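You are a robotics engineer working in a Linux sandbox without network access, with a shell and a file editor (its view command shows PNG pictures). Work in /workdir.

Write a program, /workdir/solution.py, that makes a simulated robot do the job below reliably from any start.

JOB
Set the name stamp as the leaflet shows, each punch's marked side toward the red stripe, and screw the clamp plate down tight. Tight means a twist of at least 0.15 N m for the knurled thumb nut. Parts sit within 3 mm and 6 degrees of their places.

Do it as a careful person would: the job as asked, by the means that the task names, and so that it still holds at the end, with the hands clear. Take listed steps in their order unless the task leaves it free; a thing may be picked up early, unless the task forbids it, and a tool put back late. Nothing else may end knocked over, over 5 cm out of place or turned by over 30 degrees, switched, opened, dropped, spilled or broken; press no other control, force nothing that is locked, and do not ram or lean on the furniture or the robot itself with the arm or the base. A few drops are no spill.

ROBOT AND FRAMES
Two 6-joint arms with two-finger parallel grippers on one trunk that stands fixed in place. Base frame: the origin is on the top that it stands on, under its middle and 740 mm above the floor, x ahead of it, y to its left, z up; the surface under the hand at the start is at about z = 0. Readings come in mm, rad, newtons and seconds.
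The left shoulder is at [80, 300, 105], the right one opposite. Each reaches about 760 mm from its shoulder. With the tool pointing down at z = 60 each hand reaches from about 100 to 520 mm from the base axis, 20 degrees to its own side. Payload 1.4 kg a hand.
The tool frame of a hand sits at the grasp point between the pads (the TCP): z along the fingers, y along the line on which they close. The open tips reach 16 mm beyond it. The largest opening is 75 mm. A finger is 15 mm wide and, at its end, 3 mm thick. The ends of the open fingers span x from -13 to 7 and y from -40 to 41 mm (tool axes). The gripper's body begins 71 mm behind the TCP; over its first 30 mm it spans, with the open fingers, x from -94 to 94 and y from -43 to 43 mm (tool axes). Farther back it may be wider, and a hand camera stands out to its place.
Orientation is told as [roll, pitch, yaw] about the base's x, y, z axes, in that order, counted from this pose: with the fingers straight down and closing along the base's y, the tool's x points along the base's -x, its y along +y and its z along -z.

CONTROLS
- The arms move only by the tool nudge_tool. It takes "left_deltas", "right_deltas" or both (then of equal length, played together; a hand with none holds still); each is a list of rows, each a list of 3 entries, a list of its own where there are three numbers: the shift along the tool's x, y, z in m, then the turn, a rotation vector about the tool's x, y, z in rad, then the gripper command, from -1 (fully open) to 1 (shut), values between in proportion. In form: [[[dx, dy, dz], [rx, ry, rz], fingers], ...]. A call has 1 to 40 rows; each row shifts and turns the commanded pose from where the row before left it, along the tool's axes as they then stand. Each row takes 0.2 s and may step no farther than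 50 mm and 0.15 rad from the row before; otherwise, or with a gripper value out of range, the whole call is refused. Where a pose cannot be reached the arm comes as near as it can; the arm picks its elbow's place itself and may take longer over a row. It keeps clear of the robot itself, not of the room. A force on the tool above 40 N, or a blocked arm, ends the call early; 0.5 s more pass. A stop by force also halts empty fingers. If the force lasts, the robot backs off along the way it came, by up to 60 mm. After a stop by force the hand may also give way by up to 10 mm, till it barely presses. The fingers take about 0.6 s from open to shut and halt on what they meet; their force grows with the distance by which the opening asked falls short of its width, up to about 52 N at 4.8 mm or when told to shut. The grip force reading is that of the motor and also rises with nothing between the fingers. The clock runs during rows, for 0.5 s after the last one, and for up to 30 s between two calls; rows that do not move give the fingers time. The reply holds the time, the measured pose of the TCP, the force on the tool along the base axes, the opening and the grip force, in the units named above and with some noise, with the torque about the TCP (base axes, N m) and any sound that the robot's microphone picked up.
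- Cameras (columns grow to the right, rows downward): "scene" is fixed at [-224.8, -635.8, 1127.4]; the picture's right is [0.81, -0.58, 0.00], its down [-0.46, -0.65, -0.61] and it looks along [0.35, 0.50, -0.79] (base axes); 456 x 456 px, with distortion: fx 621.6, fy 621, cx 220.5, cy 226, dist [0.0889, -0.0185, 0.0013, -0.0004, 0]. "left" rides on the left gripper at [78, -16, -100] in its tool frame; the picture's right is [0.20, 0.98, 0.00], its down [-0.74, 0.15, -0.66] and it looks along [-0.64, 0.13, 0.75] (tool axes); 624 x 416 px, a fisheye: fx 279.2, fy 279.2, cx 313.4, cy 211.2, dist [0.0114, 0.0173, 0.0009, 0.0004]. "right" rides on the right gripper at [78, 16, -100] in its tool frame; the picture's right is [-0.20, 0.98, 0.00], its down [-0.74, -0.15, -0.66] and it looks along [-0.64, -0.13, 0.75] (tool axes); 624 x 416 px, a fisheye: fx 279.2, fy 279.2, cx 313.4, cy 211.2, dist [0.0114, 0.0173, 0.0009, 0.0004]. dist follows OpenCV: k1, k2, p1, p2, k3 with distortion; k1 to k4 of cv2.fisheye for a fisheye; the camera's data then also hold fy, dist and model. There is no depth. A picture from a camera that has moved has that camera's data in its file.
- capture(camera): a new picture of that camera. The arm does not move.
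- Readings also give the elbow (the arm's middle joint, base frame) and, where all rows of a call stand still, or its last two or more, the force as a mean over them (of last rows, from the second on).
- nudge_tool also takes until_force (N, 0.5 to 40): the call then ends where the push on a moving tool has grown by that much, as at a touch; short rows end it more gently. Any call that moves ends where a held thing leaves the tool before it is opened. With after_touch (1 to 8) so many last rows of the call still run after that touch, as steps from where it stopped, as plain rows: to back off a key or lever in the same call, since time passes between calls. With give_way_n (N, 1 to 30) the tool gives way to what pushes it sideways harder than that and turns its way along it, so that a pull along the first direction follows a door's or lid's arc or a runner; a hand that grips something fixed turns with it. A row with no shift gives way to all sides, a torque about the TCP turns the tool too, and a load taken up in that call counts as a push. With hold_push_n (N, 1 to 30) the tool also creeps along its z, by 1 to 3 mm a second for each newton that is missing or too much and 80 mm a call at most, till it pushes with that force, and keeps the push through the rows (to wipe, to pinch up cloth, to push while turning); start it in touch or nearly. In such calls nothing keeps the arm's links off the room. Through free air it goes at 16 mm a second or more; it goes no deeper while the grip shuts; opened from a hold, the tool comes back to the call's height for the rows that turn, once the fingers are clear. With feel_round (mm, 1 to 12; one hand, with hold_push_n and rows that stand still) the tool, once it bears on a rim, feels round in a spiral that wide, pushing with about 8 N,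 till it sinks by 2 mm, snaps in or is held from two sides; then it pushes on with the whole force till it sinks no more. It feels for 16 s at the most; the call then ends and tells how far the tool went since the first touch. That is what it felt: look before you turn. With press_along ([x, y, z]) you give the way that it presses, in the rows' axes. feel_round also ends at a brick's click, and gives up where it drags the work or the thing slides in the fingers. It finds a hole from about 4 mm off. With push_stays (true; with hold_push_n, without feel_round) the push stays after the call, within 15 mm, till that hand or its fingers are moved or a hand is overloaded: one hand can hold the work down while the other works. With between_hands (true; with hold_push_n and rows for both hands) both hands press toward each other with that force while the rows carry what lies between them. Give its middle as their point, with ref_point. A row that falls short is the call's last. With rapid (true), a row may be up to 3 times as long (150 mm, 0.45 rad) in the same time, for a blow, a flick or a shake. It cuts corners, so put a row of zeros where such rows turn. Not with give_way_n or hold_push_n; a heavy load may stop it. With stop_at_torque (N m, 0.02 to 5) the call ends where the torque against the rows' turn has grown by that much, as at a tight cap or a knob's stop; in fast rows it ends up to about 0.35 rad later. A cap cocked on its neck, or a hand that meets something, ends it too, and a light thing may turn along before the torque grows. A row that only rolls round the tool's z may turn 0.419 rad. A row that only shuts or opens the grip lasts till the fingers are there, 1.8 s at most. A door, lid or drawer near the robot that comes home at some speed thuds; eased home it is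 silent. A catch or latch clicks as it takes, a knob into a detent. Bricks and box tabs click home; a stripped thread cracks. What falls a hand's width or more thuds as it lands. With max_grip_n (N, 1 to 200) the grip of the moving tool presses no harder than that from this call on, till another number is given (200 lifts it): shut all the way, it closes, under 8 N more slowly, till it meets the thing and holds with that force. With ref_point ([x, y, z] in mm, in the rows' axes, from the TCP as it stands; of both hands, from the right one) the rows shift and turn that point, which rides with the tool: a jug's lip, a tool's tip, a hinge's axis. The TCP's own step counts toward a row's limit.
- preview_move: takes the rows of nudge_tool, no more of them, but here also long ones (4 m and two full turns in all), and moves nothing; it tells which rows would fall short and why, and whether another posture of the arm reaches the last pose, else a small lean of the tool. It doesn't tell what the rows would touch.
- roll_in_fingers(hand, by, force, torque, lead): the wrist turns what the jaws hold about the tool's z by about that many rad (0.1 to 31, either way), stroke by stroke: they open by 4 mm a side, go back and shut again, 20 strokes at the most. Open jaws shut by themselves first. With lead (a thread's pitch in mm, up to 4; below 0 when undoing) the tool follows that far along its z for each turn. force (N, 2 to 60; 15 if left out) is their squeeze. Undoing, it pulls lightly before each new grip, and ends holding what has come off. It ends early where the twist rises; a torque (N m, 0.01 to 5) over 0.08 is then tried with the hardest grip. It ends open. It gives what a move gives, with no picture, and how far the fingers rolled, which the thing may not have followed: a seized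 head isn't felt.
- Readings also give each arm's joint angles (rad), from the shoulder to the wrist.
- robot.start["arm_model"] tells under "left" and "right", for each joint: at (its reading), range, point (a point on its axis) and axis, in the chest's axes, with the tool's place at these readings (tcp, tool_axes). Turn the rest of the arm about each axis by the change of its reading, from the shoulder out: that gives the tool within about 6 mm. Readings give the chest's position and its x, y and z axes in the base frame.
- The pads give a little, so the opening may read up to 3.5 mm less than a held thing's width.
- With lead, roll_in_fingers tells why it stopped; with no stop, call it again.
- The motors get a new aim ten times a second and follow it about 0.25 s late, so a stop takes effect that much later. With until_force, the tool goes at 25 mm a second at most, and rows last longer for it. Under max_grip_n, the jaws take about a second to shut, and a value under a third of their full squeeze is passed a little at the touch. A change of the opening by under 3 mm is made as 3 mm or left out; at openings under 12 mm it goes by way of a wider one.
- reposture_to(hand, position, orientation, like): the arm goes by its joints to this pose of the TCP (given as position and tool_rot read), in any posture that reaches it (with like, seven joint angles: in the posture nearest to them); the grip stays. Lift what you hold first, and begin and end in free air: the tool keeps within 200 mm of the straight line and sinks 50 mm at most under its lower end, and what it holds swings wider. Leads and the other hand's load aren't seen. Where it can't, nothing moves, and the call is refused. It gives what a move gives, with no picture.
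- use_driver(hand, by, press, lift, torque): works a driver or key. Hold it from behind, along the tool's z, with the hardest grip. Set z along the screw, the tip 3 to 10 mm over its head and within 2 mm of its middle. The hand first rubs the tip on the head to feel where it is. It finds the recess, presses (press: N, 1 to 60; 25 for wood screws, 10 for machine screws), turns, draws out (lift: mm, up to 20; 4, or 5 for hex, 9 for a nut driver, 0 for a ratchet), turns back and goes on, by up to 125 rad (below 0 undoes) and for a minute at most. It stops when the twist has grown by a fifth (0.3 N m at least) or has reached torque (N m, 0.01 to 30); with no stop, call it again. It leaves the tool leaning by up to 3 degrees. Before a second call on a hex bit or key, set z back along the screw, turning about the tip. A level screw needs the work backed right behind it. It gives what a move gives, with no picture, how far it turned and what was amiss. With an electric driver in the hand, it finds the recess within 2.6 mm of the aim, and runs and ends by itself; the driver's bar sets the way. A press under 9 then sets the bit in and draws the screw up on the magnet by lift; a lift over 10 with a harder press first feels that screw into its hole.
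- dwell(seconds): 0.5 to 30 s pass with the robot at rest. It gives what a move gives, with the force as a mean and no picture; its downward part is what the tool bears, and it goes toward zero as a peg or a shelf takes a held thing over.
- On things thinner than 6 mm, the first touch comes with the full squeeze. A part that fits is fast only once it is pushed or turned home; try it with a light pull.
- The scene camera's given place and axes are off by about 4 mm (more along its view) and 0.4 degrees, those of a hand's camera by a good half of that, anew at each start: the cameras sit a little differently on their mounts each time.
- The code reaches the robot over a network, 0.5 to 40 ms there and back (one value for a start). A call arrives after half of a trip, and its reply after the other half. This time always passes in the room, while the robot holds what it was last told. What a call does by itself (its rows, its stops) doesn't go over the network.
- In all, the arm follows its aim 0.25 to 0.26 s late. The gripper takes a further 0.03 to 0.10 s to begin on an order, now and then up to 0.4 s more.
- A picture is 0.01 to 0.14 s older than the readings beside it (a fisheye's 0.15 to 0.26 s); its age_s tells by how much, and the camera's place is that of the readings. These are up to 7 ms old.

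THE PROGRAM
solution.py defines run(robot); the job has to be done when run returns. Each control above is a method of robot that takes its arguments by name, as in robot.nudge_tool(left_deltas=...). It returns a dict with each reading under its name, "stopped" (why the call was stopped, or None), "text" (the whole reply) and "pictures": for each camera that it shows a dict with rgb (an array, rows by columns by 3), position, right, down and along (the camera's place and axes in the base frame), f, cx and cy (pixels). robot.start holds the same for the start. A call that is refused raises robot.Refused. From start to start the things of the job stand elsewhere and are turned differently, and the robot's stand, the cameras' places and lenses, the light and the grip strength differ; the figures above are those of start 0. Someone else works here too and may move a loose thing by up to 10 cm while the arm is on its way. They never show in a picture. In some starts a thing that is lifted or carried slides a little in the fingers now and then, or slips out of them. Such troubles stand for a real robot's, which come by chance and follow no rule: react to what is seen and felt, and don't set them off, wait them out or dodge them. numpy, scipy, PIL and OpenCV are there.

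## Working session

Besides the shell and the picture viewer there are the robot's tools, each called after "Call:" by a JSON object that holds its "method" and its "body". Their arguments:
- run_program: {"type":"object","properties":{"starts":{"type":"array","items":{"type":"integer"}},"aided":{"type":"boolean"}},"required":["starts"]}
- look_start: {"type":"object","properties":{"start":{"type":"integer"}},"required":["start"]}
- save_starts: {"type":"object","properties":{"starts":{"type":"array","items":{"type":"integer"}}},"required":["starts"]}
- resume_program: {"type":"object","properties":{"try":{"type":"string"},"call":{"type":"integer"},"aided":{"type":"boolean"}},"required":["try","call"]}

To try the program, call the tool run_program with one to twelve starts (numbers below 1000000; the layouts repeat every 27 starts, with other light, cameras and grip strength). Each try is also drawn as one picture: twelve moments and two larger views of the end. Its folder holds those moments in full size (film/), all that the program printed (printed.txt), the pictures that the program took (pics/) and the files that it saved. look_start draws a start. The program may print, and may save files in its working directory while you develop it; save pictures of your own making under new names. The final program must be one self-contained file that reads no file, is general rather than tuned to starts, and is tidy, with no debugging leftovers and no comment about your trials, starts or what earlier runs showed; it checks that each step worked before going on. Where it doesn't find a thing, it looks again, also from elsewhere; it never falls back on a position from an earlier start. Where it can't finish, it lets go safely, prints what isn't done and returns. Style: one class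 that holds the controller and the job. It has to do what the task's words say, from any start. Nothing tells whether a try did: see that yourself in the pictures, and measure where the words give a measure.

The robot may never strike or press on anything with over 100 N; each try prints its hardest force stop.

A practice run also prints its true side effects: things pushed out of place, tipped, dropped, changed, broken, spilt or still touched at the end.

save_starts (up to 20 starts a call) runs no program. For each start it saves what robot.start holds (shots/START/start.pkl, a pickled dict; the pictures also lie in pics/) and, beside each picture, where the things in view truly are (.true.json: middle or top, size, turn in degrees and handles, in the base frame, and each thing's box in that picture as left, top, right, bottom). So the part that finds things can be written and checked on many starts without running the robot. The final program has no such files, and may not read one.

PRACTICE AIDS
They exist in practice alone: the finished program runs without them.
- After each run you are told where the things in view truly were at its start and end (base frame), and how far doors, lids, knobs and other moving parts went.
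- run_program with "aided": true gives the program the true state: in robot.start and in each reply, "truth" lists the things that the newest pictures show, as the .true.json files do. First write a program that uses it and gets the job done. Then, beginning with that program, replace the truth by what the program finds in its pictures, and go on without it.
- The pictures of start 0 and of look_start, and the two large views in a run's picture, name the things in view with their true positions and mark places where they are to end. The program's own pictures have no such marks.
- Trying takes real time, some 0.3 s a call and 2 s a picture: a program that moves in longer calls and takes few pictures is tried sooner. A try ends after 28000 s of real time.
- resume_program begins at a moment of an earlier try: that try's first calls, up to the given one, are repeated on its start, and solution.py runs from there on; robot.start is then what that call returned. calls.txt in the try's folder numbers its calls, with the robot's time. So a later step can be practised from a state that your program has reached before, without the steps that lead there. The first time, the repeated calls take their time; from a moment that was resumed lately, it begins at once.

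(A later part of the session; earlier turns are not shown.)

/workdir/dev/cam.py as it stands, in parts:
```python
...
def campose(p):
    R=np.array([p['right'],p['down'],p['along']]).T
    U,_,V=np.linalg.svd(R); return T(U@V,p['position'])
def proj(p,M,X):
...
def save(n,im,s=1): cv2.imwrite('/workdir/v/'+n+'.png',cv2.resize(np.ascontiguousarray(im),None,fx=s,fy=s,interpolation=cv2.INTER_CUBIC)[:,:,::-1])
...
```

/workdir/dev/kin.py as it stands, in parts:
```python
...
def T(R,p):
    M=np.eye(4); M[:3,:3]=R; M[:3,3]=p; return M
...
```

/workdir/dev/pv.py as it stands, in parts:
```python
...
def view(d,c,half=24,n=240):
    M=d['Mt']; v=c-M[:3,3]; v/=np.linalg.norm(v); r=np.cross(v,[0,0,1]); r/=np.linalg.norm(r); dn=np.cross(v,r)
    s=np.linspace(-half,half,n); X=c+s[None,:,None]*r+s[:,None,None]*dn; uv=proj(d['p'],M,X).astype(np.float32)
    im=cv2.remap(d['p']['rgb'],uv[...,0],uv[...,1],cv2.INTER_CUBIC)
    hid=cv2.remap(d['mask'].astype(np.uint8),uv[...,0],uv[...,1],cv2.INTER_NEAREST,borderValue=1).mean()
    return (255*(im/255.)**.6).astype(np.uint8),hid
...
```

View /workdir/v/a.png

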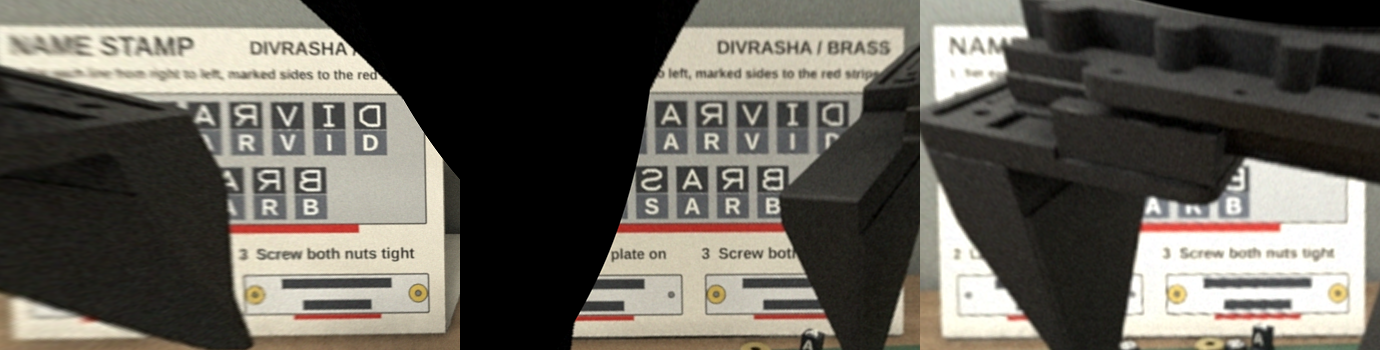

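```bash
mkdir -p /workdir/src; cd /workdir/src; cat > a_head.py <<'E'
"""Sets the name stamp: the punches into the holder, the clamp plate on top, both nuts tight.

Lengths are in mm, angles in rad. Places are kept in the frame of the felt mat: its origin is on
the table under the mat's middle, x points away from the robot, y to the left and z up. The arms'
readings are too far off for this job, so every hand picture is matched to the edges of the mat,
the holder and the plate, and that match keeps a model of each arm calibrated.
"""
from types import SimpleNamespace

import cv2
import numpy as np
from numpy.linalg import inv, norm
from scipy import ndimage
from scipy.spatial.transform import Rotation
from scipy.special import expit

X, Y, Z = np.eye(3)

# The job. Each line: the x of its row on the holder, and its letters from right to left.
LINES = ((15, "DIVRASHA"), (-15, "BRASS"))
PITCH = 19.0
TIGHT = 0.15

# The station. Sizes come as half lengths in x and y.
MAT, MAT_TOP = (159.3, 369.2), 9.2
HOLDER, HOLDER_TOP, HOLDER_X = (31.2, 128.1), 27.5, 30.0
POCKET, POCKET_FLOOR = (9.15, 7.6), 16.5
STUD_Y, STUD_TOP = 114.0, 43.0
PLATE, PLATE_THICK, PLATE_X, REST_TOP = (28.22, 127.25), 6.0, -85.0, 19.4
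SLOTS = ((15, (6.74, 75.15)), (-15, (6.74, 46.64)))
LEAFLET_HALF, LEAFLET_HIGH, LEAFLET_LEAN = 213.0, 308.0, 0.53
NUT_RADIUS, NUT_HIGH = 13.0, 10.0

# A punch: the origin is under its foot and its marked side faces -y. Boxes: half x, half y, z, z.
FOOT, SHANK = (7.3, 8.8, 0.0, 11.0), (7.5, 5.8, 11.0, 30.0)
FACE_Z, MARK_Z = 30.6, 21.0
STROKES = {
    "A": [[(-4, -4.1), (0, 4.2), (4, -4.1)], [(-2.5, -1.65), (2.5, -1.65)]],
    "B": [[(-4.1, .2), (2.5, .1), (3.5, 2.8), (1.6, 4.2), (-4.1, 4.2), (-4.1, -4.2), (2, -4.2),
           (4.2, -2.9), (3.2, .5)]],
    "D": [[(-4.1, -4.2), (-4.1, 4.2), (.85, 4.2), (4.1, 2.2), (4.1, -2.2), (.85, -4.2),
           (-4.1, -4.2)]],
    "E": [[(4.1, 4.2), (-4.1, 4.2), (-4.1, -4.2), (4.1, -4.2)], [(-4.1, 0), (2.1, 0)]],
    "H": [[(-4.1, -4.2), (-4.1, 4.2)], [(4.1, -4.2), (4.1, 4.2)], [(-4.1, 0), (4.1, 0)]],
    "I": [[(0, -4.2), (0, 4.2)], [(-2.1, 4.2), (2.1, 4.2)], [(-2.1, -4.2), (2.1, -4.2)]],
    "K": [[(-4, -4.1), (-4, 4.1)], [(4, 4.1), (-3.9, -.9)], [(-1.2, .9), (4, -4.1)]],
    "L": [[(-4.1, 4.1), (-4.1, -4.2), (4, -4.2)]],
    "R": [[(-4.1, -4.1), (-4.1, 4.2), (2, 4.2), (4.2, 2.6), (3.1, -.1), (-4.1, -.5)],
          [(-.2, -.3), (3.9, -4.1)]],
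    "S": [[(3.9, 3.1), (1.8, 4.3), (-2, 4.3), (-4.1, 2.8), (-3.6, .75), (3.6, -.75), (4.1, -2.8),
           (2, -4.3), (-1.8, -4.3), (-3.9, -3.1)]],
    "V": [[(-4, 4.2), (0, -4.1), (4, 4.2)]],
}
SYMMETRIC = "HIS"

# An arm: the step to each joint and its axis, from the shoulder out, then the step to the TCP.
LINKS = ((0, 0, 105), (20, 0, 0), (0, 0, 264), (-60, 0, 245), (0, 0, 74.5), (0, 0, 0))
AXES = (Z, Y, Y, Y, X, Z)
TCP = np.array([44, 0, 165.8])
LOW = np.array([-2.58, -1.536, 0.035, -1.536, -1.536, -2.059])
HIGH = np.array([2.58, 2.059, 3.054, 1.536, 1.536, 2.059])
DOWN = np.diag([-1.0, 1, -1, 1])

# Spread of an arm's calibration: base twist, joint zeros, sag, slack, tool twist, local twist.
ARM_SPREAD = np.array([15, 15, 8, .02, .025, .03] + [.03] * 6 + [0, .01, .01, .015, .015, 0]
                      + [.002] * 6 + [3, 3, 3, .01, .01, .01] + [.4, .4, .4, .002, .002, .002])
ARM_SLACK = np.array([-.003, -.001, 0, -.002, -.003, -.004])
# How far a joint's aim has to lead it: friction, friction per load, offset, offset per load.
LEAD = np.array([[9, 0, 0, 0], [0, 19, 0, 2], [4, 14, 0, 2],
                 [14, 0, 0, 20], [14, 20, 0, 35], [14, 0, 0, 0]]) * 1e-3

# The hand in the tool frame, as cross-sections (z, x from, x to, y from, y to). A finger's y counts
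# from its pad; the camera's is that of the left hand.
FINGER = ((16, -6, 7, 0, 3), (2, -18, 7.5, 0, 5), (-22, -38, 8.5, 0, 13.5), (-42, -60, 9.5, 0, 21),
          (-58, -94, 11, 0, 27), (-72, -94, 11, 0, 27))
PALM = ((-60, -94, 11, -47, 47), (-92, -94, 11, -47, 47))
WRIST = ((-92, -78, -10, -35, 35), (-205, -78, -10, -35, 35))
CAMERA = ((-93, 68, 96, -31, -1), (-105, 0, 96, -31, -1), (-135, -10, 85, -31, -1))
# The edges that a finger shows its camera: from, to, the side that is not finger.
FINGER_EDGES = (((7, 3, 15), (7.5, 5, 2), Y), ((7.5, 5.5, 0), (9, 17, -32), Y),
                ((7, .5, 16), (7, 2.5, 16), X + Z))
E
cat > b_geometry.py <<'E'


def pose(shift=(0, 0, 0), turn=(0, 0, 0)):
    """Rigid transforms from shifts and rotation vectors; leading axes broadcast."""
    shift, turn = np.broadcast_arrays(np.array(shift, float), np.array(turn, float))
    out = np.zeros(shift.shape[:-1] + (4, 4))
    out[..., :3, :3] = Rotation.from_rotvec(turn.reshape(-1, 3).copy()).as_matrix().reshape(
        shift.shape + (3,))
    out[..., :3, 3] = shift
    out[..., 3, 3] = 1
    return out


def turned(axis, angle):
    return pose(turn=np.multiply.outer(angle, axis))


def twisted(six):
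    return pose(six[..., :3], six[..., 3:])


def twist(m):
    """Shift and rotation vector of rigid transforms, the reverse of twisted."""
    turn = Rotation.from_matrix(m[..., :3, :3].reshape(-1, 3, 3)).as_rotvec()
    return np.concatenate([m[..., :3, 3], turn.reshape(m.shape[:-2] + (3,))], -1)


def moved(m, points):
    return np.asarray(points, float) @ np.swapaxes(m[..., :3, :3], -1, -2) + m[..., None, :3, 3]


def heading(m):
    return np.arctan2(m[..., 1, 0], m[..., 0, 0])


def grid(*axes):
    """All combinations of the given values, one a row."""
    return np.stack(np.meshgrid(*axes, indexing="ij"), -1).reshape(-1, len(axes)).astype(float)


def box(place, half_x, half_y, bottom, top):
    """A box as the pose of its middle and its half lengths."""
    return place @ pose((0, 0, (bottom + top) / 2)), np.array([half_x, half_y, (top - bottom) / 2])


def corners(solid):
    return moved(solid[0], grid((-1, 1), (-1, 1), (-1, 1)) * solid[1])


def skin(sections, step):
    """Points on the surface through a row of cross-sections, one array for each stretch."""
    stretches = []
    for a, b in zip(sections, sections[1:]):
        points = []
        for z, x0, x1, y0, y1 in np.linspace(a, b, int(abs(b[0] - a[0]) / step) + 2):
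            xs, ys = (np.linspace(p, q, int((q - p) / step) + 2) for p, q in ((x0, x1), (y0, y1)))
            points += [grid(xs, (y0, y1), z), grid((x0, x1), ys[1:-1], z)]
        stretches.append(np.vstack(points))
    return stretches


def chain(q):
    """The frames of an arm's joints and of its tool, from the foot of the arm."""
    frames = [np.eye(4)]
    for i, (link, axis) in enumerate(zip(LINKS, AXES)):
        frames.append(frames[-1] @ pose(link, np.multiply.outer(q[..., i], axis)))
    return frames[1:] + [frames[-1] @ pose(TCP)]


def joints_for(tool):
    """The joint angles, elbow up, for tool poses; NaN where they are out of reach."""
    wrist = tool[..., :3, 3] - tool[..., :3, :3] @ TCP - LINKS[0]
    swing = np.arctan2(wrist[..., 1], wrist[..., 0])
    r = turned(Z, -swing) @ tool
    pitch = np.arctan2(r[..., 0, 2], r[..., 2, 2]) % (2 * np.pi)
    out = np.hypot(wrist[..., 0], wrist[..., 1]) - LINKS[1][0] - LINKS[4][2] * np.sin(pitch)
    up = wrist[..., 2] - LINKS[4][2] * np.cos(pitch)
    upper, fore = norm(LINKS[2]), norm(LINKS[3])
    cosine = (out ** 2 + up ** 2 - upper ** 2 - fore ** 2) / (2 * upper * fore)
    bend = np.arccos(np.where(abs(cosine) < 1, cosine, np.nan))
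    shoulder = np.arctan2(out, up) - np.arctan2(fore * np.sin(bend), upper + fore * np.cos(bend))
    elbow = bend - np.arctan2(LINKS[3][0], LINKS[3][2])
    return np.stack([swing, shoulder, elbow, pitch - shoulder - elbow,
                     -np.arcsin(r[..., 1, 2]), np.arctan2(r[..., 1, 0], r[..., 1, 1])], -1)


def load(q):
    """The lever of the hand's weight about each joint, in units of 300 mm."""
    frames = chain(q)
    weight = moved(frames[-1], [(-44, 0, -110)])[..., 0, :]
    return np.stack([np.cross(f[..., :3, :3] @ axis, weight - f[..., :3, 3])[..., 2]
                     for f, axis in zip(frames, AXES)], -1) / 300


def eased(count):
    """Fractions of a way for so many rows, slow at both ends."""
    return (1 - np.cos(np.linspace(0, np.pi, max(int(count), 1) + 1)[1:])) / 2


def camera_pose(picture):
    axes = np.column_stack([picture["right"], picture["down"], picture["along"]])
    return pose(picture["position"], Rotation.from_matrix(axes).as_rotvec())


def pixels(lens, points):
    """Columns and rows of points that are given in the camera's axes."""
    x, y, z = np.moveaxis(points, -1, 0)
    k = lens["dist"]
    if lens["model"] == "fisheye":
        radius = np.hypot(x, y) + 1e-9
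        angle = np.minimum(np.arctan2(radius, z), 1.8)
        scale = angle * np.polyval([k[3], k[2], k[1], k[0], 1], angle ** 2) / radius
    else:
        scale = np.polyval([k[4], k[1], k[0], 1], (x * x + y * y) / z ** 2) / z
    return np.stack([lens["f"] * x * scale + lens["cx"], lens["fy"] * y * scale + lens["cy"]], -1)


def project(view, points):
    return pixels(view.lens, (points - view.pose[:3, 3]) @ view.pose[:3, :3])


def sample(image, where, outside=0.0):
    """An image's values at columns and rows."""
    return ndimage.map_coordinates(image, [where[..., 1], where[..., 0]], order=1, cval=outside)


def edge(start, end, side, channel, step=4.0, fine=False):
    """Points along an edge as rows: place, direction, the side on which the channel is higher,
    the channel, and whether the edge is too near to others for a wide search."""
    length = norm(np.subtract(end, start))
    points = np.linspace(start, end, max(3, int(length / step)))
    rest = np.r_[np.subtract(end, start) / length, side, channel, fine]
    return np.hstack([points, np.tile(rest, (len(points), 1))])


def rectangle(middle, half, inward, channel, trim, **options):
    """The edges of a level rectangle; inward is 1 where the channel is higher inside, else -1."""
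    return np.vstack([edge(middle + out * far - along * (long - trim),
                           middle + out * far + along * (long - trim),
                           -inward * out, channel, **options)
                      for axis, along, far, long in ((X, Y, *half), (Y, X, *half[::-1]))
                      for out in (axis, -axis)])


def stroke_image(letter, points, blur):
    """How white a punch's mirrored letter is at points of its face."""
    a, b = (np.array([p for line in STROKES[letter] for p in line[part]]) * (-1, 1)
            for part in (slice(None, -1), slice(1, None)))
    offset = points[..., None, :2] - a
    along = np.clip((offset * (b - a)).sum(-1) / ((b - a) ** 2).sum(-1), 0, 1)
    return expit((1 - norm(offset - along[..., None] * (b - a), axis=-1).min(-1)) / blur)
E
cat > c_motion.py <<'E'


class Trouble(Exception):
    """A step did not work."""


class StampSetter:
    """The controller of both arms, and the job."""

    def __init__(self, robot):
        self.robot = robot
        self.arms = [self.new_arm("left", 1), self.new_arm("right", -1)]
        self.base = np.eye(4)
        self.holder = pose((HOLDER_X, 0, 0))
        self.plate = pose((PLATE_X, 0, REST_TOP))
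        self.leaflet = None
        self.things = []
        self.views = []

    # The arms' models

    def new_arm(self, name, side):
        start = self.robot.start
        arm = SimpleNamespace(
            name=name, side=side, foot=pose((60, 300 * side, 0)), way=np.zeros(6), held=None,
            model=np.r_[np.zeros(18), ARM_SLACK, np.zeros(12)], doubt=np.diag(ARM_SPREAD ** 2),
            lead=LEAD.copy(), lead_doubt=np.tile(np.eye(4) * 3e-3 ** 2, (6, 1, 1)),
            opening=75.0, astray=True, parked=False)
        self.read(arm, start)
        arm.aim = arm.last_look = arm.q
        arm.camera = inv(arm.foot @ chain(arm.q)[-1]) @ camera_pose(start["pictures"][name])
        return arm

    def read(self, arm, reply):
        turn = Rotation.from_euler("xyz", reply[arm.name + "_tool_rot"]).as_rotvec()
        arm.q = joints_for(inv(arm.foot) @ pose(reply[arm.name + "_position"], turn) @ DOWN)
        arm.gap = reply[arm.name + "_finger_gap"]
        arm.reply = reply

    def joint_errors(self, model, q, way):
        """By how much the links truly stand beyond the motors' readings."""
        return model[..., 6:12] + model[..., 12:18] * load(q) + model[..., 18:24] * way

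    def mounts(self, arm, model):
        """The true pose of an arm's foot, and the offset of its tool."""
        return (self.base @ arm.foot @ twisted(model[..., :6]),
                twisted(model[..., 24:30] + model[..., 30:]))

    def links(self, arm):
        return arm.q + self.joint_errors(arm.model, arm.q, arm.way)

    def tool(self, arm, links=None, model=None):
        """The true pose of the tool, as it stands or at the given link angles."""
        model = arm.model if model is None else model
        if links is None:
            links = arm.q + self.joint_errors(model, arm.q, arm.way)
        foot, offset = self.mounts(arm, model)
        return foot @ chain(links)[-1] @ offset

    def links_for(self, arm, tool, margin=0.05):
        """The link angles for true tool poses; NaN where a joint would be near its limit."""
        foot, offset = self.mounts(arm, arm.model)
        links = joints_for(inv(foot) @ tool @ inv(offset))
        q = links - arm.model[6:12]
        return np.where(((q > LOW + margin) & (q < HIGH - margin)).all(-1)[..., None], links, np.nan)

    def lead_terms(self, q, way):
        weight = load(q)
        return np.stack([way, way * abs(weight), np.ones_like(weight), weight], -1)

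    def learn_lead(self, arm, joints):
        """Learns from how far the given joints came to rest behind their aims."""
        terms = self.lead_terms(arm.q, arm.way)
        for j in np.flatnonzero(joints):
            doubt = arm.lead_doubt[j] + np.diag([1e-3, 0, 1.5e-3, 0]) ** 2
            gain = doubt @ terms[j] / (terms[j] @ doubt @ terms[j] + 2e-3 ** 2)
            arm.lead[j] += gain * np.clip(arm.aim[j] - arm.q[j] - terms[j] @ arm.lead[j], -.02, .02)
            arm.lead_doubt[j] = doubt - np.outer(gain, terms[j] @ doubt)

    # Motion

    def send(self, arm, aims, **options):
        """Plays joint aims as rows. Tells whether they all ran."""
        tools = chain(np.vstack([arm.aim, aims]))[-1]
        steps = twist(inv(tools[:-1]) @ tools[1:])
        splits = np.maximum(norm(steps[:, :3], axis=1) / 45, norm(steps[:, 3:], axis=1) / 0.14)
        aims = np.vstack([np.linspace(a, b, int(n) + 2)[1:]
                          for a, b, n in zip(np.vstack([arm.aim, aims]), aims, splits)])
        for first in range(0, len(aims), 40):
            part = aims[first:first + 40]
            tools = chain(np.vstack([arm.aim, part]))[-1]
            rows = [[(step[:3] / 1000).tolist(), step[3:].tolist(), 1 - arm.opening / 37.5]
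                    for step in twist(inv(tools[:-1]) @ tools[1:])]
            reply = self.robot.nudge_tool(**{arm.name + "_deltas": rows}, **options)
            self.read(arm, reply)
            arm.aim, arm.parked = part[-1], False
            if reply["stopped"] or any("out of reach" in key for key in reply):
                arm.aim, arm.astray = arm.q, True
                return False
        return True

    def drive(self, arm, path, free=True, **options):
        """Takes the links along a path. Each joint's aim leads it by its friction."""
        path = np.atleast_2d(path)
        if np.isnan(path).any():
            raise Trouble("a pose is out of reach")
        at, aim, aims, driven = self.links(arm), arm.aim, [], np.zeros(6, bool)
        for links in path:
            going = abs(links - at) > 8e-4
            arm.way = np.where(going, np.sign(links - at), arm.way)
            q = links - self.joint_errors(arm.model, links - arm.model[6:12], arm.way)
            aim = np.where(going, q + (self.lead_terms(q, arm.way) * arm.lead).sum(-1), aim)
            at, driven = np.where(going, links, at), driven | going
            aims.append(np.clip(aim, LOW + 0.005, HIGH - 0.005))
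        if not self.send(arm, aims + aims[-1:], **options):
            raise Trouble(f"the {arm.name} arm was stopped: {arm.reply['stopped']}")
        if free:
            self.learn_lead(arm, driven)

    def straight(self, start, goal, step):
        """Tool poses from one to another, about so many mm apart."""
        way = twist(inv(start) @ goal)
        count = max(norm(way[:3]), 150 * norm(way[3:])) / step + 1
        return start @ twisted(np.multiply.outer(eased(count), way))

    def glide(self, arm, *goals, step=4.0, free=True, **options):
        """Moves the tool in straight lines through the given poses."""
        stops = [self.tool(arm), *goals]
        tools = np.vstack([self.straight(a, b, step) for a, b in zip(stops, stops[1:])])
        self.drive(arm, self.links_for(arm, tools, margin=0), free, **options)

    def settle(self, arm, goal, within):
        """Corrects the tool's pose till it is that near to the goal. Gives what is left."""
        for tries_left in range(4, -1, -1):
            off = twist(inv(goal) @ self.tool(arm))
            if not tries_left or max(norm(off[:3]), 60 * norm(off[3:])) < within:
                return norm(off[:3])
            self.drive(arm, self.links_for(arm, goal, margin=0))

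    def resync(self, arm):
        """In free air, makes the robot's commanded pose the one that is kept here."""
        tool, (swing, shoulder, elbow, pitch, side, roll) = arm.foot @ chain(arm.aim)[-1], arm.aim
        like = [-arm.side * swing, shoulder, 0, elbow, pitch, np.pi / 2 - arm.side * side,
                -arm.side * roll]
        self.read(arm, self.robot.reposture_to(
            hand=arm.name, position=tool[:3, 3].tolist(), like=[float(v) for v in like],
            orientation=Rotation.from_matrix((tool @ DOWN)[:3, :3]).as_euler("xyz").tolist()))
        arm.astray = False

    def grip(self, arm, opening, **options):
        arm.opening = float(np.clip(opening, 0, 75))
        self.send(arm, [arm.aim] * 3, **options)
E
```

```text
(no output)
```

```bash
cd /workdir/src; sed -i 's/^SYMMETRIC = "HIS"/SYMMETRIC = "HIS"\n\n# The channels that are made of each picture. PLAIN is low only for dark grey, as on a punch.\nLIGHT, GREEN, PLAIN, YELLOW = range(4)/' a_head.py
cat > d_vision.py <<'E'

    # What stands where

    def ground(self, point):
        return MAT_TOP if (abs(point[:2]) < np.add(MAT, 2)).all() else 0.0

    def pocket(self, row, index):
        """The pose of a punch that sits in a pocket."""
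        x, letters = LINES[row]
        y = (index - (len(letters) - 1) / 2) * PITCH
        return self.holder @ pose((x, y, POCKET_FLOOR), -np.pi / 2 * Z)

    def boxes_of(self, thing, place=None):
        place = thing.pose if place is None else place
        if thing.kind == "punch":
            return [box(place, *FOOT), box(place, *SHANK[:3], 31)]
        if thing.kind == "plate":
            return [box(place, *PLATE, 0, PLATE_THICK)]
        return [box(place @ turned(Z, angle), NUT_RADIUS, 0.6 * NUT_RADIUS, 0, NUT_HIGH)
                for angle in np.pi / 3 * np.arange(3)]

    def fixtures(self):
        """Boxes around the studs, the plate's rests, the robot's mast and the feet of its arms."""
        solids = [box(self.base, 52, 52, 0, 90), box(self.base, 32, 32, 0, 600)]
        for arm in self.arms:
            foot = self.base @ arm.foot
            solids += [box(foot, 38, 102, 0, 5), box(foot, 45, 45, 0, 150),
                       box(self.holder @ pose((0, arm.side * STUD_Y, 0)), 4, 4, 28, STUD_TOP),
                       box(pose((PLATE_X, arm.side * 90, 0)), 42, 7, 0, REST_TOP)]
        return solids

    def solids(self, but=()):
        """Boxes around all that stands on the mat and the table."""
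        solids = self.fixtures() + [box(self.holder, *HOLDER, 0, HOLDER_TOP)]
        for thing in [self.plate, *self.things]:
            if thing.pose is not None and not any(thing is other for other in but):
                solids += self.boxes_of(thing)
        return solids

    def hidden(self, view, points, solids, grown=0.0):
        """Which points lie behind or in one of the solids, seen from the camera."""
        eye, hit = view.pose[:3, 3], np.zeros(len(points), bool)
        rays = (points - eye).astype(np.float32)
        for place, half in solids:
            start = (eye - place[:3, 3]) @ place[:3, :3]
            along = place[:3, :3].T.astype(np.float32) @ rays.T + 1e-6
            a, b = ((side * (half + grown) - start)[:, None].astype(np.float32) / along
                    for side in (-1, 1))
            enter, leave = np.minimum(a, b).max(0), np.maximum(a, b).min(0)
            hit |= (enter < leave) & (enter < 0.995) & (leave > 0)
        return hit

    # Pictures

    def hand_points(self, arm, gap, step):
        """Points on the hand in the tool frame, one array for each convex piece."""
        pieces = [(piece + gap / 2 * Y) * (1, side, 1)
                  for piece in skin(FINGER, step) for side in (1, -1)]
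        return pieces + skin(PALM, 2 * step) + skin(WRIST, 2 * step)

    def new_view(self, picture, place, arm=None):
        """A picture made ready for measuring, with the hand's own pixels masked."""
        rgb = cv2.GaussianBlur(picture["rgb"].astype(np.float32), (0, 0), 0.6)
        hand = np.zeros(rgb.shape[:2], np.uint8)
        if arm:
            for piece in self.hand_points(arm, arm.gap, 6):
                outline = pixels(picture, moved(inv(arm.camera), piece)).round().astype(np.int32)
                cv2.fillConvexPoly(hand, cv2.convexHull(outline), 1)
            grey = np.median(rgb[ndimage.binary_erosion(hand, iterations=8)], axis=0) + 5
            rgb *= grey.mean() / grey
        red, green, blue = rgb.transpose(2, 0, 1)
        light, top = (red + blue) / 2, np.maximum(np.maximum(red, green), blue)
        colour = (np.maximum(red, green) - np.minimum(red, blue)) / (top + 20)
        lit = cv2.erode((cv2.blur(top, (5, 5)) > 6).astype(np.float32), np.ones((9, 9)))
        return SimpleNamespace(
            lens=picture, pose=place, lit=lit, clear=lit * (1 - cv2.dilate(hand, np.ones((5, 5)))),
            channels=np.array([light, 200 * (green - red) / (green + red + 20),
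                               200 * colour + light / 2, 100 * (green - blue) / (top + 20)]))

    def find_edges(self, view, edges, change, reach):
        """Searches across each edge point, so many pixels to both sides, for the steepest rise.
        Gives the pixels, the search directions, which points are in view and which were found."""
        at, ahead, aside = (project(view, moved(change, edges[:, :3] + step / 2))
                            for step in (0, edges[:, 3:6], edges[:, 6:9]))
        across = (ahead - at)[:, ::-1] * (1, -1)
        across *= (np.sign(((aside - at) * across).sum(1)) / (norm(across, axis=1) + 1e-9))[:, None]
        steps = np.arange(-reach - 1, reach + 1.1, 0.5)
        line = at[:, None] + steps[:, None] * across[:, None]
        where = np.broadcast_arrays(edges[:, 9:10], line[..., 1], line[..., 0])
        profile = ndimage.map_coordinates(view.channels, where, order=1, mode="nearest")
        rise = 2 * ndimage.gaussian_filter1d(profile, 1.5, order=1) * sample(view.clear, line)
        peak = rise[:, 2:-2].argmax(1) + 2
        before, best, after = (rise[np.arange(len(peak)), peak + i] for i in (-1, 0, 1))
        offset = steps[peak] + np.clip((after - before) / (2 * best - before - after + 1e-6), -2, 2) / 4
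        seen = sample(view.clear, at) > 0.99
        found = seen & (best > 5) & (best >= before) & (best >= after)
        return at + offset[:, None] * across, across, seen, found

    def align(self, view, edges, pivot, doubt, reaches, six=np.zeros(6)):
        """Fits edges to a picture by a twist about the pivot, whose covariance is the doubt."""
        to_pivot, nudges = inv(pivot), np.vstack([np.zeros(6), 1e-4 * np.eye(6)])
        for reach in reaches:
            change = pivot @ twisted(six) @ to_pivot
            target, across, seen, found = self.find_edges(view, edges, change, reach)
            found &= (edges[:, 10] == 0) | (reach <= 3)
            for width in np.maximum(0.5, reach / np.array([2, 3, 5])):
                at = project(view, moved(pivot @ twisted(six + nudges) @ to_pivot, edges[:, :3]))
                off = ((at - target) * across).sum(-1)
                slope = (off[1:] - off[0]) / 1e-4
                weighted = slope * found / (1 + (off[0] / width) ** 2) / max(1, reach / 3) ** 2
                left = doubt @ inv(np.eye(6) + weighted @ slope.T @ doubt)
                six = left @ weighted @ (six @ slope - off[0])
        good = found & (abs(off[0]) < 1.2)
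        return SimpleNamespace(six=six, doubt=left, change=pivot @ twisted(six) @ to_pivot,
                               seen=seen, good=good, share=good.sum() / max(seen.sum(), 10))

    def placed(self, edges, place):
        turn = place[:3, :3].T
        return np.hstack([moved(place, edges[:, :3]), edges[:, 3:6] @ turn, edges[:, 6:9] @ turn,
                          edges[:, 9:]])

    def mat_edges(self, view):
        edges = rectangle(MAT_TOP * Z, MAT, 1, GREEN, 4, step=8)
        edges[((view.pose[:3, 3] - edges[:, :3]) * edges[:, 6:9]).sum(1) < 0, 2] = 0
        return edges

    def holder_edges(self, view):
        """The holder's outline, and those rims of empty pockets whose wall faces the camera."""
        taken = [thing.seat for thing in self.things]
        edges = [self.placed(rectangle(HOLDER_TOP * Z, HOLDER, 1, LIGHT, 2), self.holder)]
        for seat in (seat for seat in SEATS if seat not in taken):
            rim = rectangle((HOLDER_TOP - POCKET_FLOOR) * Z, POCKET[::-1], -1, LIGHT, 2.5, fine=True)
            rim = self.placed(rim, self.pocket(*seat))
            sight = rim[:, :3] - view.pose[:3, 3]
            edges.append(rim[(sight * rim[:, 6:9]).sum(1) > (sight ** 2).sum(1) / 700])
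        return np.vstack(edges)

    def plate_edges(self):
        edges = [rectangle(x * X + PLATE_THICK * Z, half, -1, LIGHT, 2, fine=True)
                 for x, half in SLOTS] + [rectangle(PLATE_THICK * Z, PLATE, 1, LIGHT, 5)]
        return self.placed(np.vstack(edges), self.plate.pose)

    def in_sight(self, view, edges):
        inside = sample(view.lit, project(view, edges[:, :3])) > 0
        return edges[inside][~self.hidden(view, edges[inside, :3] + Z, self.solids())]

    def register(self, arm, view):
        """Finds the camera's true pose from the station's edges and calibrates the arm by it."""
        keep = np.exp(-abs(arm.q - arm.last_look).max() / 0.3)
        fade = np.r_[np.ones(30), np.full(6, keep)]
        arm.model, arm.last_look = arm.model * fade, arm.q
        arm.doubt = arm.doubt * np.outer(fade, fade) + np.diag(ARM_SPREAD ** 2 * (1.0001 - fade ** 2))
        models = arm.model + np.vstack([np.zeros(36), 1e-4 * np.eye(36)])
        cameras = self.tool(arm, model=models) @ arm.camera
        view.pose = cameras[0]
        slope = twist(inv(cameras[1:]) @ view.pose).T / 1e-4
        doubt = slope @ arm.doubt @ slope.T
        parts = [self.mat_edges(view), self.holder_edges(view)]
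        if self.plate.pose is not None and not self.plate.seat:
            parts.append(self.plate_edges())
        edges = self.in_sight(view, np.vstack(parts))
        fit = self.align(view, edges, view.pose, doubt, (7, 3, 2))
        for guess in np.random.default_rng(0).multivariate_normal(np.zeros(6), doubt, 12):
            if fit.share > 0.65:
                break
            fit = max(fit, self.align(view, edges, view.pose, doubt, (30, 20, 14, 7, 3, 2), guess),
                      key=lambda fit: fit.share)
        view.sure = fit.share > 0.5 and fit.good.sum() > 30
        if view.sure:
            gain = arm.doubt @ slope.T @ inv(doubt)
            arm.doubt -= gain @ (doubt - fit.doubt) @ gain.T
            seen_from = inv(fit.change) @ view.pose
            for _ in range(2):
                arm.model += gain @ twist(inv(seen_from) @ self.tool(arm) @ arm.camera)
            view.pose = seen_from
        return fit

    def look(self, arm):
        picture = self.robot.capture(camera=arm.name)["pictures"][arm.name]
        view = self.new_view(picture, None, arm)
        self.register(arm, view)
        return view

    def mount_camera(self, arm):
        """Finds where the camera sits on the hand, from the open fingers in the first picture."""
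        view = self.new_view(self.robot.start["pictures"][arm.name], arm.camera, arm)
        view.clear = view.lit
        edges = np.vstack([edge(*((np.array([a, b]) + arm.gap / 2 * Y) * (1, side, 1)),
                                out * (1, side, 1), PLAIN, step=1)
                           for a, b, out in FINGER_EDGES for side in (1, -1)])
        fit = self.align(view, edges, np.eye(4), np.diag([4.0, 4, 4, 0, 0, 0]), (8, 4, 2))
        if fit.share > 0.6:
            arm.camera = inv(fit.change) @ arm.camera
        return fit

    # Letters

    def letter_patterns(self):
        """Each letter at each turn as seen on a small disc, and the part that its face covers."""
        disc = grid(np.arange(-7, 7.1, 0.7), np.arange(-7, 7.1, 0.7), 0)
        disc = disc[norm(disc, axis=1) < 7.4]
        angles = np.radians(np.arange(0, 360, 6))
        local = moved(turned(Z, -angles), disc)
        face = np.tile((abs(local[..., :2]) < (6.8, 5.7)).all(-1), (len(STROKES), 1))
        face = face / face.sum(1, keepdims=True)
        ink = np.vstack([stroke_image(letter, local, 0.45) for letter in STROKES])
        ink -= (ink * face).sum(1, keepdims=True)
        ink *= face / np.sqrt((ink ** 2 * face).sum(1, keepdims=True))
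        return SimpleNamespace(disc=disc, angles=angles, face=face.T, ink=ink.T)

    def guess_letter(self, view, middle):
        """The letter and the pose of the upright punch whose face best matches near a point."""
        patterns, middles = self.patterns, middle + grid(range(-2, 3), range(-2, 3), 0)
        patches = sample(view.channels[LIGHT], project(view, middles[:, None] + patterns.disc))
        spread = np.sqrt(abs(patches ** 2 @ patterns.face - (patches @ patterns.face) ** 2))
        match = (patches @ patterns.ink / (spread + 2)).reshape(len(middles), len(STROKES), -1)
        at, letter, angle = np.unravel_index(match.argmax(), match.shape)
        place = pose(middles[at] - FACE_Z * Z, patterns.angles[angle] * Z)
        return list(STROKES)[letter], place, match.max()

    def fit_letter(self, view, letter, place):
        """Shifts and turns a punch in the plane of its face till its letter matches the picture.
        Gives the pose and the correlation."""
        points = grid(np.arange(-6.5, 6.6, 0.5), np.arange(-5.5, 5.6, 0.5), FACE_Z)
        ink = stroke_image(letter, points, 0.2 + norm(view.pose[:3, 3] - place[:3, 3]) / 900)
        nudges = twisted(np.vstack([np.zeros(6), np.diag([.2, .2, 0, 0, 0, .04])[[0, 1, 5]]]))
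        for _ in range(6):
            at = project(view, moved(place @ nudges, points))
            shown = sample(view.clear, at[0]) > 0.99
            if shown.mean() < 0.45:
                return place, 0.0
            light = sample(view.channels[LIGHT], at[:, shown])
            terms = np.column_stack([*(light[0] - light[1:]), ink[shown], np.ones(shown.sum())])
            step = np.clip(np.linalg.lstsq(terms, light[0], rcond=None)[0][:3], -4, 4)
            place = place @ pose((.2 * step[0], .2 * step[1], 0), .04 * step[2] * Z)
        return place, np.corrcoef(light[0] + 1e-3 * ink[shown], ink[shown])[0, 1]

    def letters_in(self, view):
        """The upright punches that a picture shows from above: letter, pose and correlation."""
        eye, height = view.pose[:3, 3], MAT_TOP + FACE_Z
        span = min(1.4 * (eye[2] - height), 240)
        xs, ys = (np.arange(max(c - span, -half - 70), min(c + span, half + 70))
                  for c, half in zip(eye, MAT))
        points = grid(xs, ys, height).reshape(len(xs), len(ys), 3)
        at = project(view, points)
        light = sample(view.channels[LIGHT], at).astype(np.float32)
        around = cv2.morphologyEx(light, cv2.MORPH_OPEN, np.ones((6, 6)))
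        white = cv2.GaussianBlur((light - around) / (around + 40), (0, 0), 3) * sample(view.clear, at)
        peaks = (white == cv2.dilate(white, np.ones((11, 11)))) & (white > 0.2)
        found = []
        for middle in points[peaks][np.argsort(-white[peaks])[:30]]:
            middle = eye + (middle - eye) * (self.ground(middle) + FACE_Z - eye[2]) / (height - eye[2])
            letter, place, match = self.guess_letter(view, middle)
            if match > 0.6:
                found.append((letter, *self.fit_letter(view, letter, place)))
        return found
E
sed -i 's/^PITCH = 19.0/SEATS = [(row, index) for row, (_, letters) in enumerate(LINES) for index in range(len(letters))]\nPITCH = 19.0/' a_head.py
python3 - <<'E'
import re
s=open('c_motion.py').read()
s=s.replace("""        self.plate = pose((PLATE_X, 0, REST_TOP))
""","""        self.plate = SimpleNamespace(kind="plate", pose=pose((PLATE_X, 0, REST_TOP)), seat=None)
        self.patterns = self.letter_patterns()
""")
open('c_motion.py','w').write(s)
E
cd /workdir; cat > build.sh <<'E'
cd /workdir; cat src/[a-z]_*.py > dev/job.py
E
sh build.sh; cat > dev/t1.py <<'E'
import sys,pickle,time; sys.path.insert(0,'/workdir/dev')
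from job import *
import cam
np.set_printoptions(precision=2,suppress=True,linewidth=200)
S=[];R=[];O=[]
for i in range(27):
    j=StampSetter(SimpleNamespace(start=pickle.load(open(f'shots/{i}/start.pkl','rb'))))
    for arm in j.arms:
        f=j.mount_camera(arm); S.append(np.r_[f.six[:3]*[1,arm.side,1],f.share])
        if i in(1,2):
            v=j.new_view(j.robot.start['pictures'][arm.name],arm.camera,arm)
            O.append(np.clip(np.dstack([v.channels[PLAIN]*2,v.channels[PLAIN]*2,v.channels[PLAIN]*2+80*(1-v.clear)]),0,255).astype(np.uint8))
S=np.array(S); print(S.mean(0),S.std(0),S.min(0),S[:6]); print(j.robot.start['pictures']['left']['f'])
cam.save('a',cam.grid(O,2))
E
time python3 dev/t1.py
```

```text
[-2.24  0.25 -3.71  0.6 ] [1.16 1.28 1.4  0.12] [-4.43 -2.61 -6.54  0.25] [[-1.49  0.68 -2.94  0.57]
 [-3.32 -0.49 -5.78  0.77]
 [-2.63  0.1  -2.64  0.53]
 [-1.78  2.65 -2.47  0.25]
 [-4.41  1.49 -3.8   0.5 ]
 [-0.93 -1.45 -2.9   0.52]]
279.2
real	0m6.021s
user	0m5.508s
sys	0m0.499s
```

View /workdir/v/a.png

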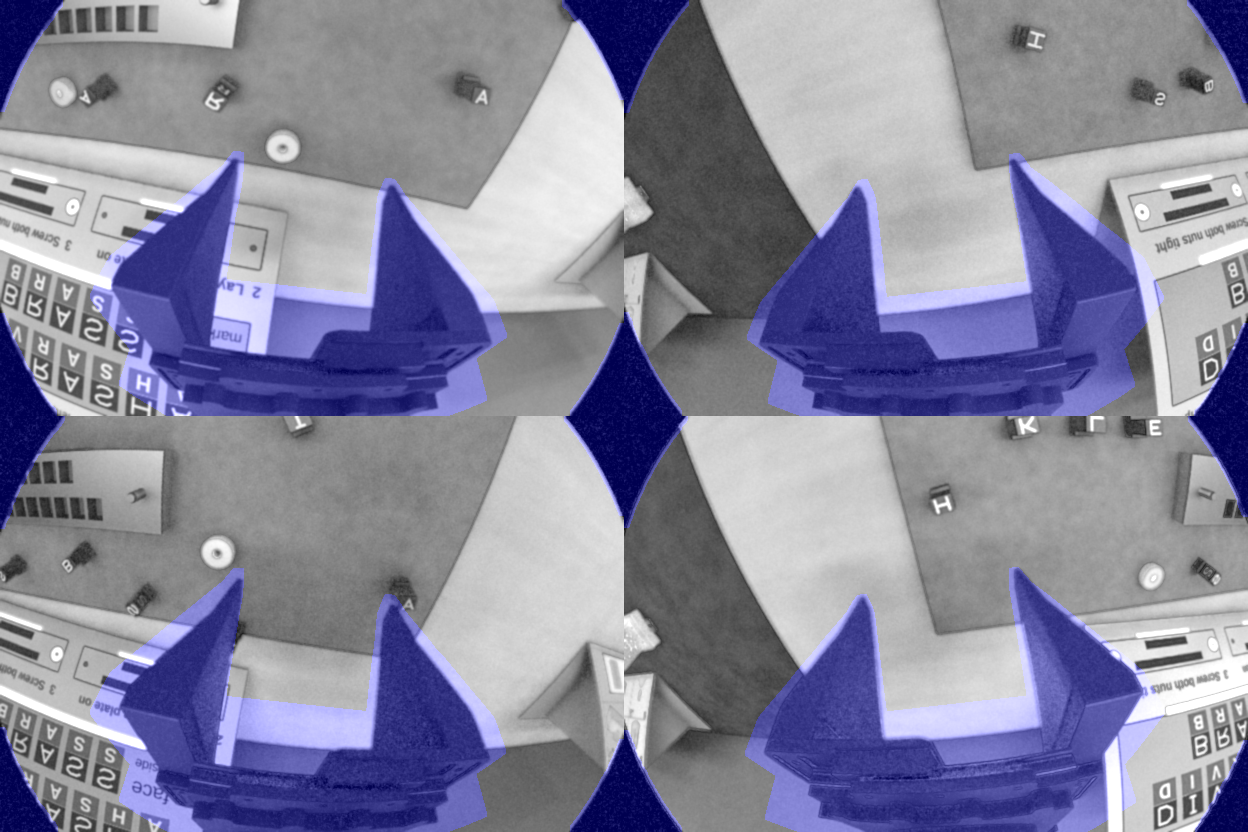

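```bash
cd /workdir; cat > dev/t1.py <<'E'
import sys,pickle,time; sys.path.insert(0,'/workdir/dev')
from job import *
import job,cam
np.set_printoptions(precision=2,suppress=True,linewidth=200)
V=[]
for i in range(27):
    j=StampSetter(SimpleNamespace(start=pickle.load(open(f'shots/{i}/start.pkl','rb'))))
    for arm in j.arms:
        v=j.new_view(j.robot.start['pictures'][arm.name],arm.camera,arm); v.clear=v.lit; V.append([v,arm,np.zeros(6)])
def spec(p): return (((7,p[0],14),(7.5,p[1],2),Y),((7.5,p[2],-2),(9,p[3],-30),Y),((p[8],.8,p[4]),(p[8],2,p[4]),X+Z),((5,p[5],16),(-5,p[5],16),-Y),((-9,p[6],12),(-36,p[7],-20),-Y))
def E(p,arm): return np.vstack([np.vstack([edge(*((np.array([a,b])+arm.gap/2*Y)*(1,side,1)),out*(1,side,1),PLAIN,step=st) for (a,b,out),st in zip(spec(p),(1.1,2.3,.35,1.1,3.3))]) for side in(1,-1)])
p=np.array([3,4.5,5.5,15,15.5,0,.5,2,6.]); keys=[0,1,2,3,4,5,6,7]
for it in range(6):
    H=np.eye(len(keys))*1e-2;b=np.zeros(len(keys)); sh=[]
    for o in V:
        v,arm,six=o; e=E(p,arm)
        f=j.align(v,e,np.eye(4),np.diag([4.,4,4,0,0,0]),(8,4,2)); o[2]=f.six; sh.append(f.share)
    m=np.mean([o[2] for o in V],0)
    for v,arm,six in V:
        e=E(p,arm); ch=twisted(six-m*[1,0,1,0,0,0]); t,n,seen,found=j.find_edges(v,e,ch,5)
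        def r(p):
            e2=E(p,arm); return ((project(v,moved(ch,e2[:,:3]))-t)*n).sum(1)[found]
        r0=r(p); J=np.array([(r(p+np.eye(9)[k]*1e-4)-r0)/1e-4 for k in keys]); w=1/(1+(r0/1.5)**2)
        H+=J*w@J.T; b+=J*w@r0
    p[keys]-=np.linalg.solve(H,b); print(p,m[:3],np.std([o[2] for o in V],0)[:3],np.mean(sh),np.min(sh))
O=[]
for v,arm,six in V[2:8]:
    im=cv2.resize((255*(v.lens['rgb']/255.)**.6).astype(np.uint8),None,fx=3,fy=3,interpolation=cv2.INTER_CUBIC)
    for u in project(v,moved(twisted(six),E(p,arm)[:,:3])): cv2.circle(im,tuple(np.round((u+.5)*3-.5).astype(int)),1,(255,0,255),-1)
    O.append(im[420:780,560:1320])
cam.save('a',cam.grid(O,2),.9)
E
time python3 dev/t1.py
```

```text
[ 2.27  4.06  4.09 12.27 14.91  0.52  0.39  1.56  6.  ] [-1.24 -0.38 -1.45] [1.73 1.32 2.19] 0.6717888100866821 0.5638297872340425
[ 2.08  3.98  3.9  11.69 14.78  0.6   0.37  1.49  6.  ] [-0.32 -0.36 -0.28] [1.83 1.31 2.28] 0.8703703703703707 0.6595744680851063
[ 2.02  3.96  3.85 11.43 14.77  0.61  0.36  1.48  6.  ] [-0.13 -0.35 -0.18] [1.83 1.31 2.28] 0.8845547675334912 0.6702127659574468
[ 2.01  3.96  3.85 11.29 14.78  0.61  0.36  1.48  6.  ] [-0.07 -0.35 -0.18] [1.83 1.3  2.27] 0.8888888888888891 0.6914893617021277
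[ 2.    3.96  3.86 11.21 14.78  0.61  0.36  1.48  6.  ] [-0.04 -0.35 -0.18] [1.83 1.3  2.27] 0.8892828999211979 0.6808510638297872
[ 2.    3.96  3.87 11.17 14.78  0.61  0.36  1.48  6.  ] [-0.03 -0.35 -0.18] [1.83 1.3  2.26] 0.8892828999211979 0.6914893617021277
real	0m7.860s
user	0m7.113s
sys	0m0.946s
```

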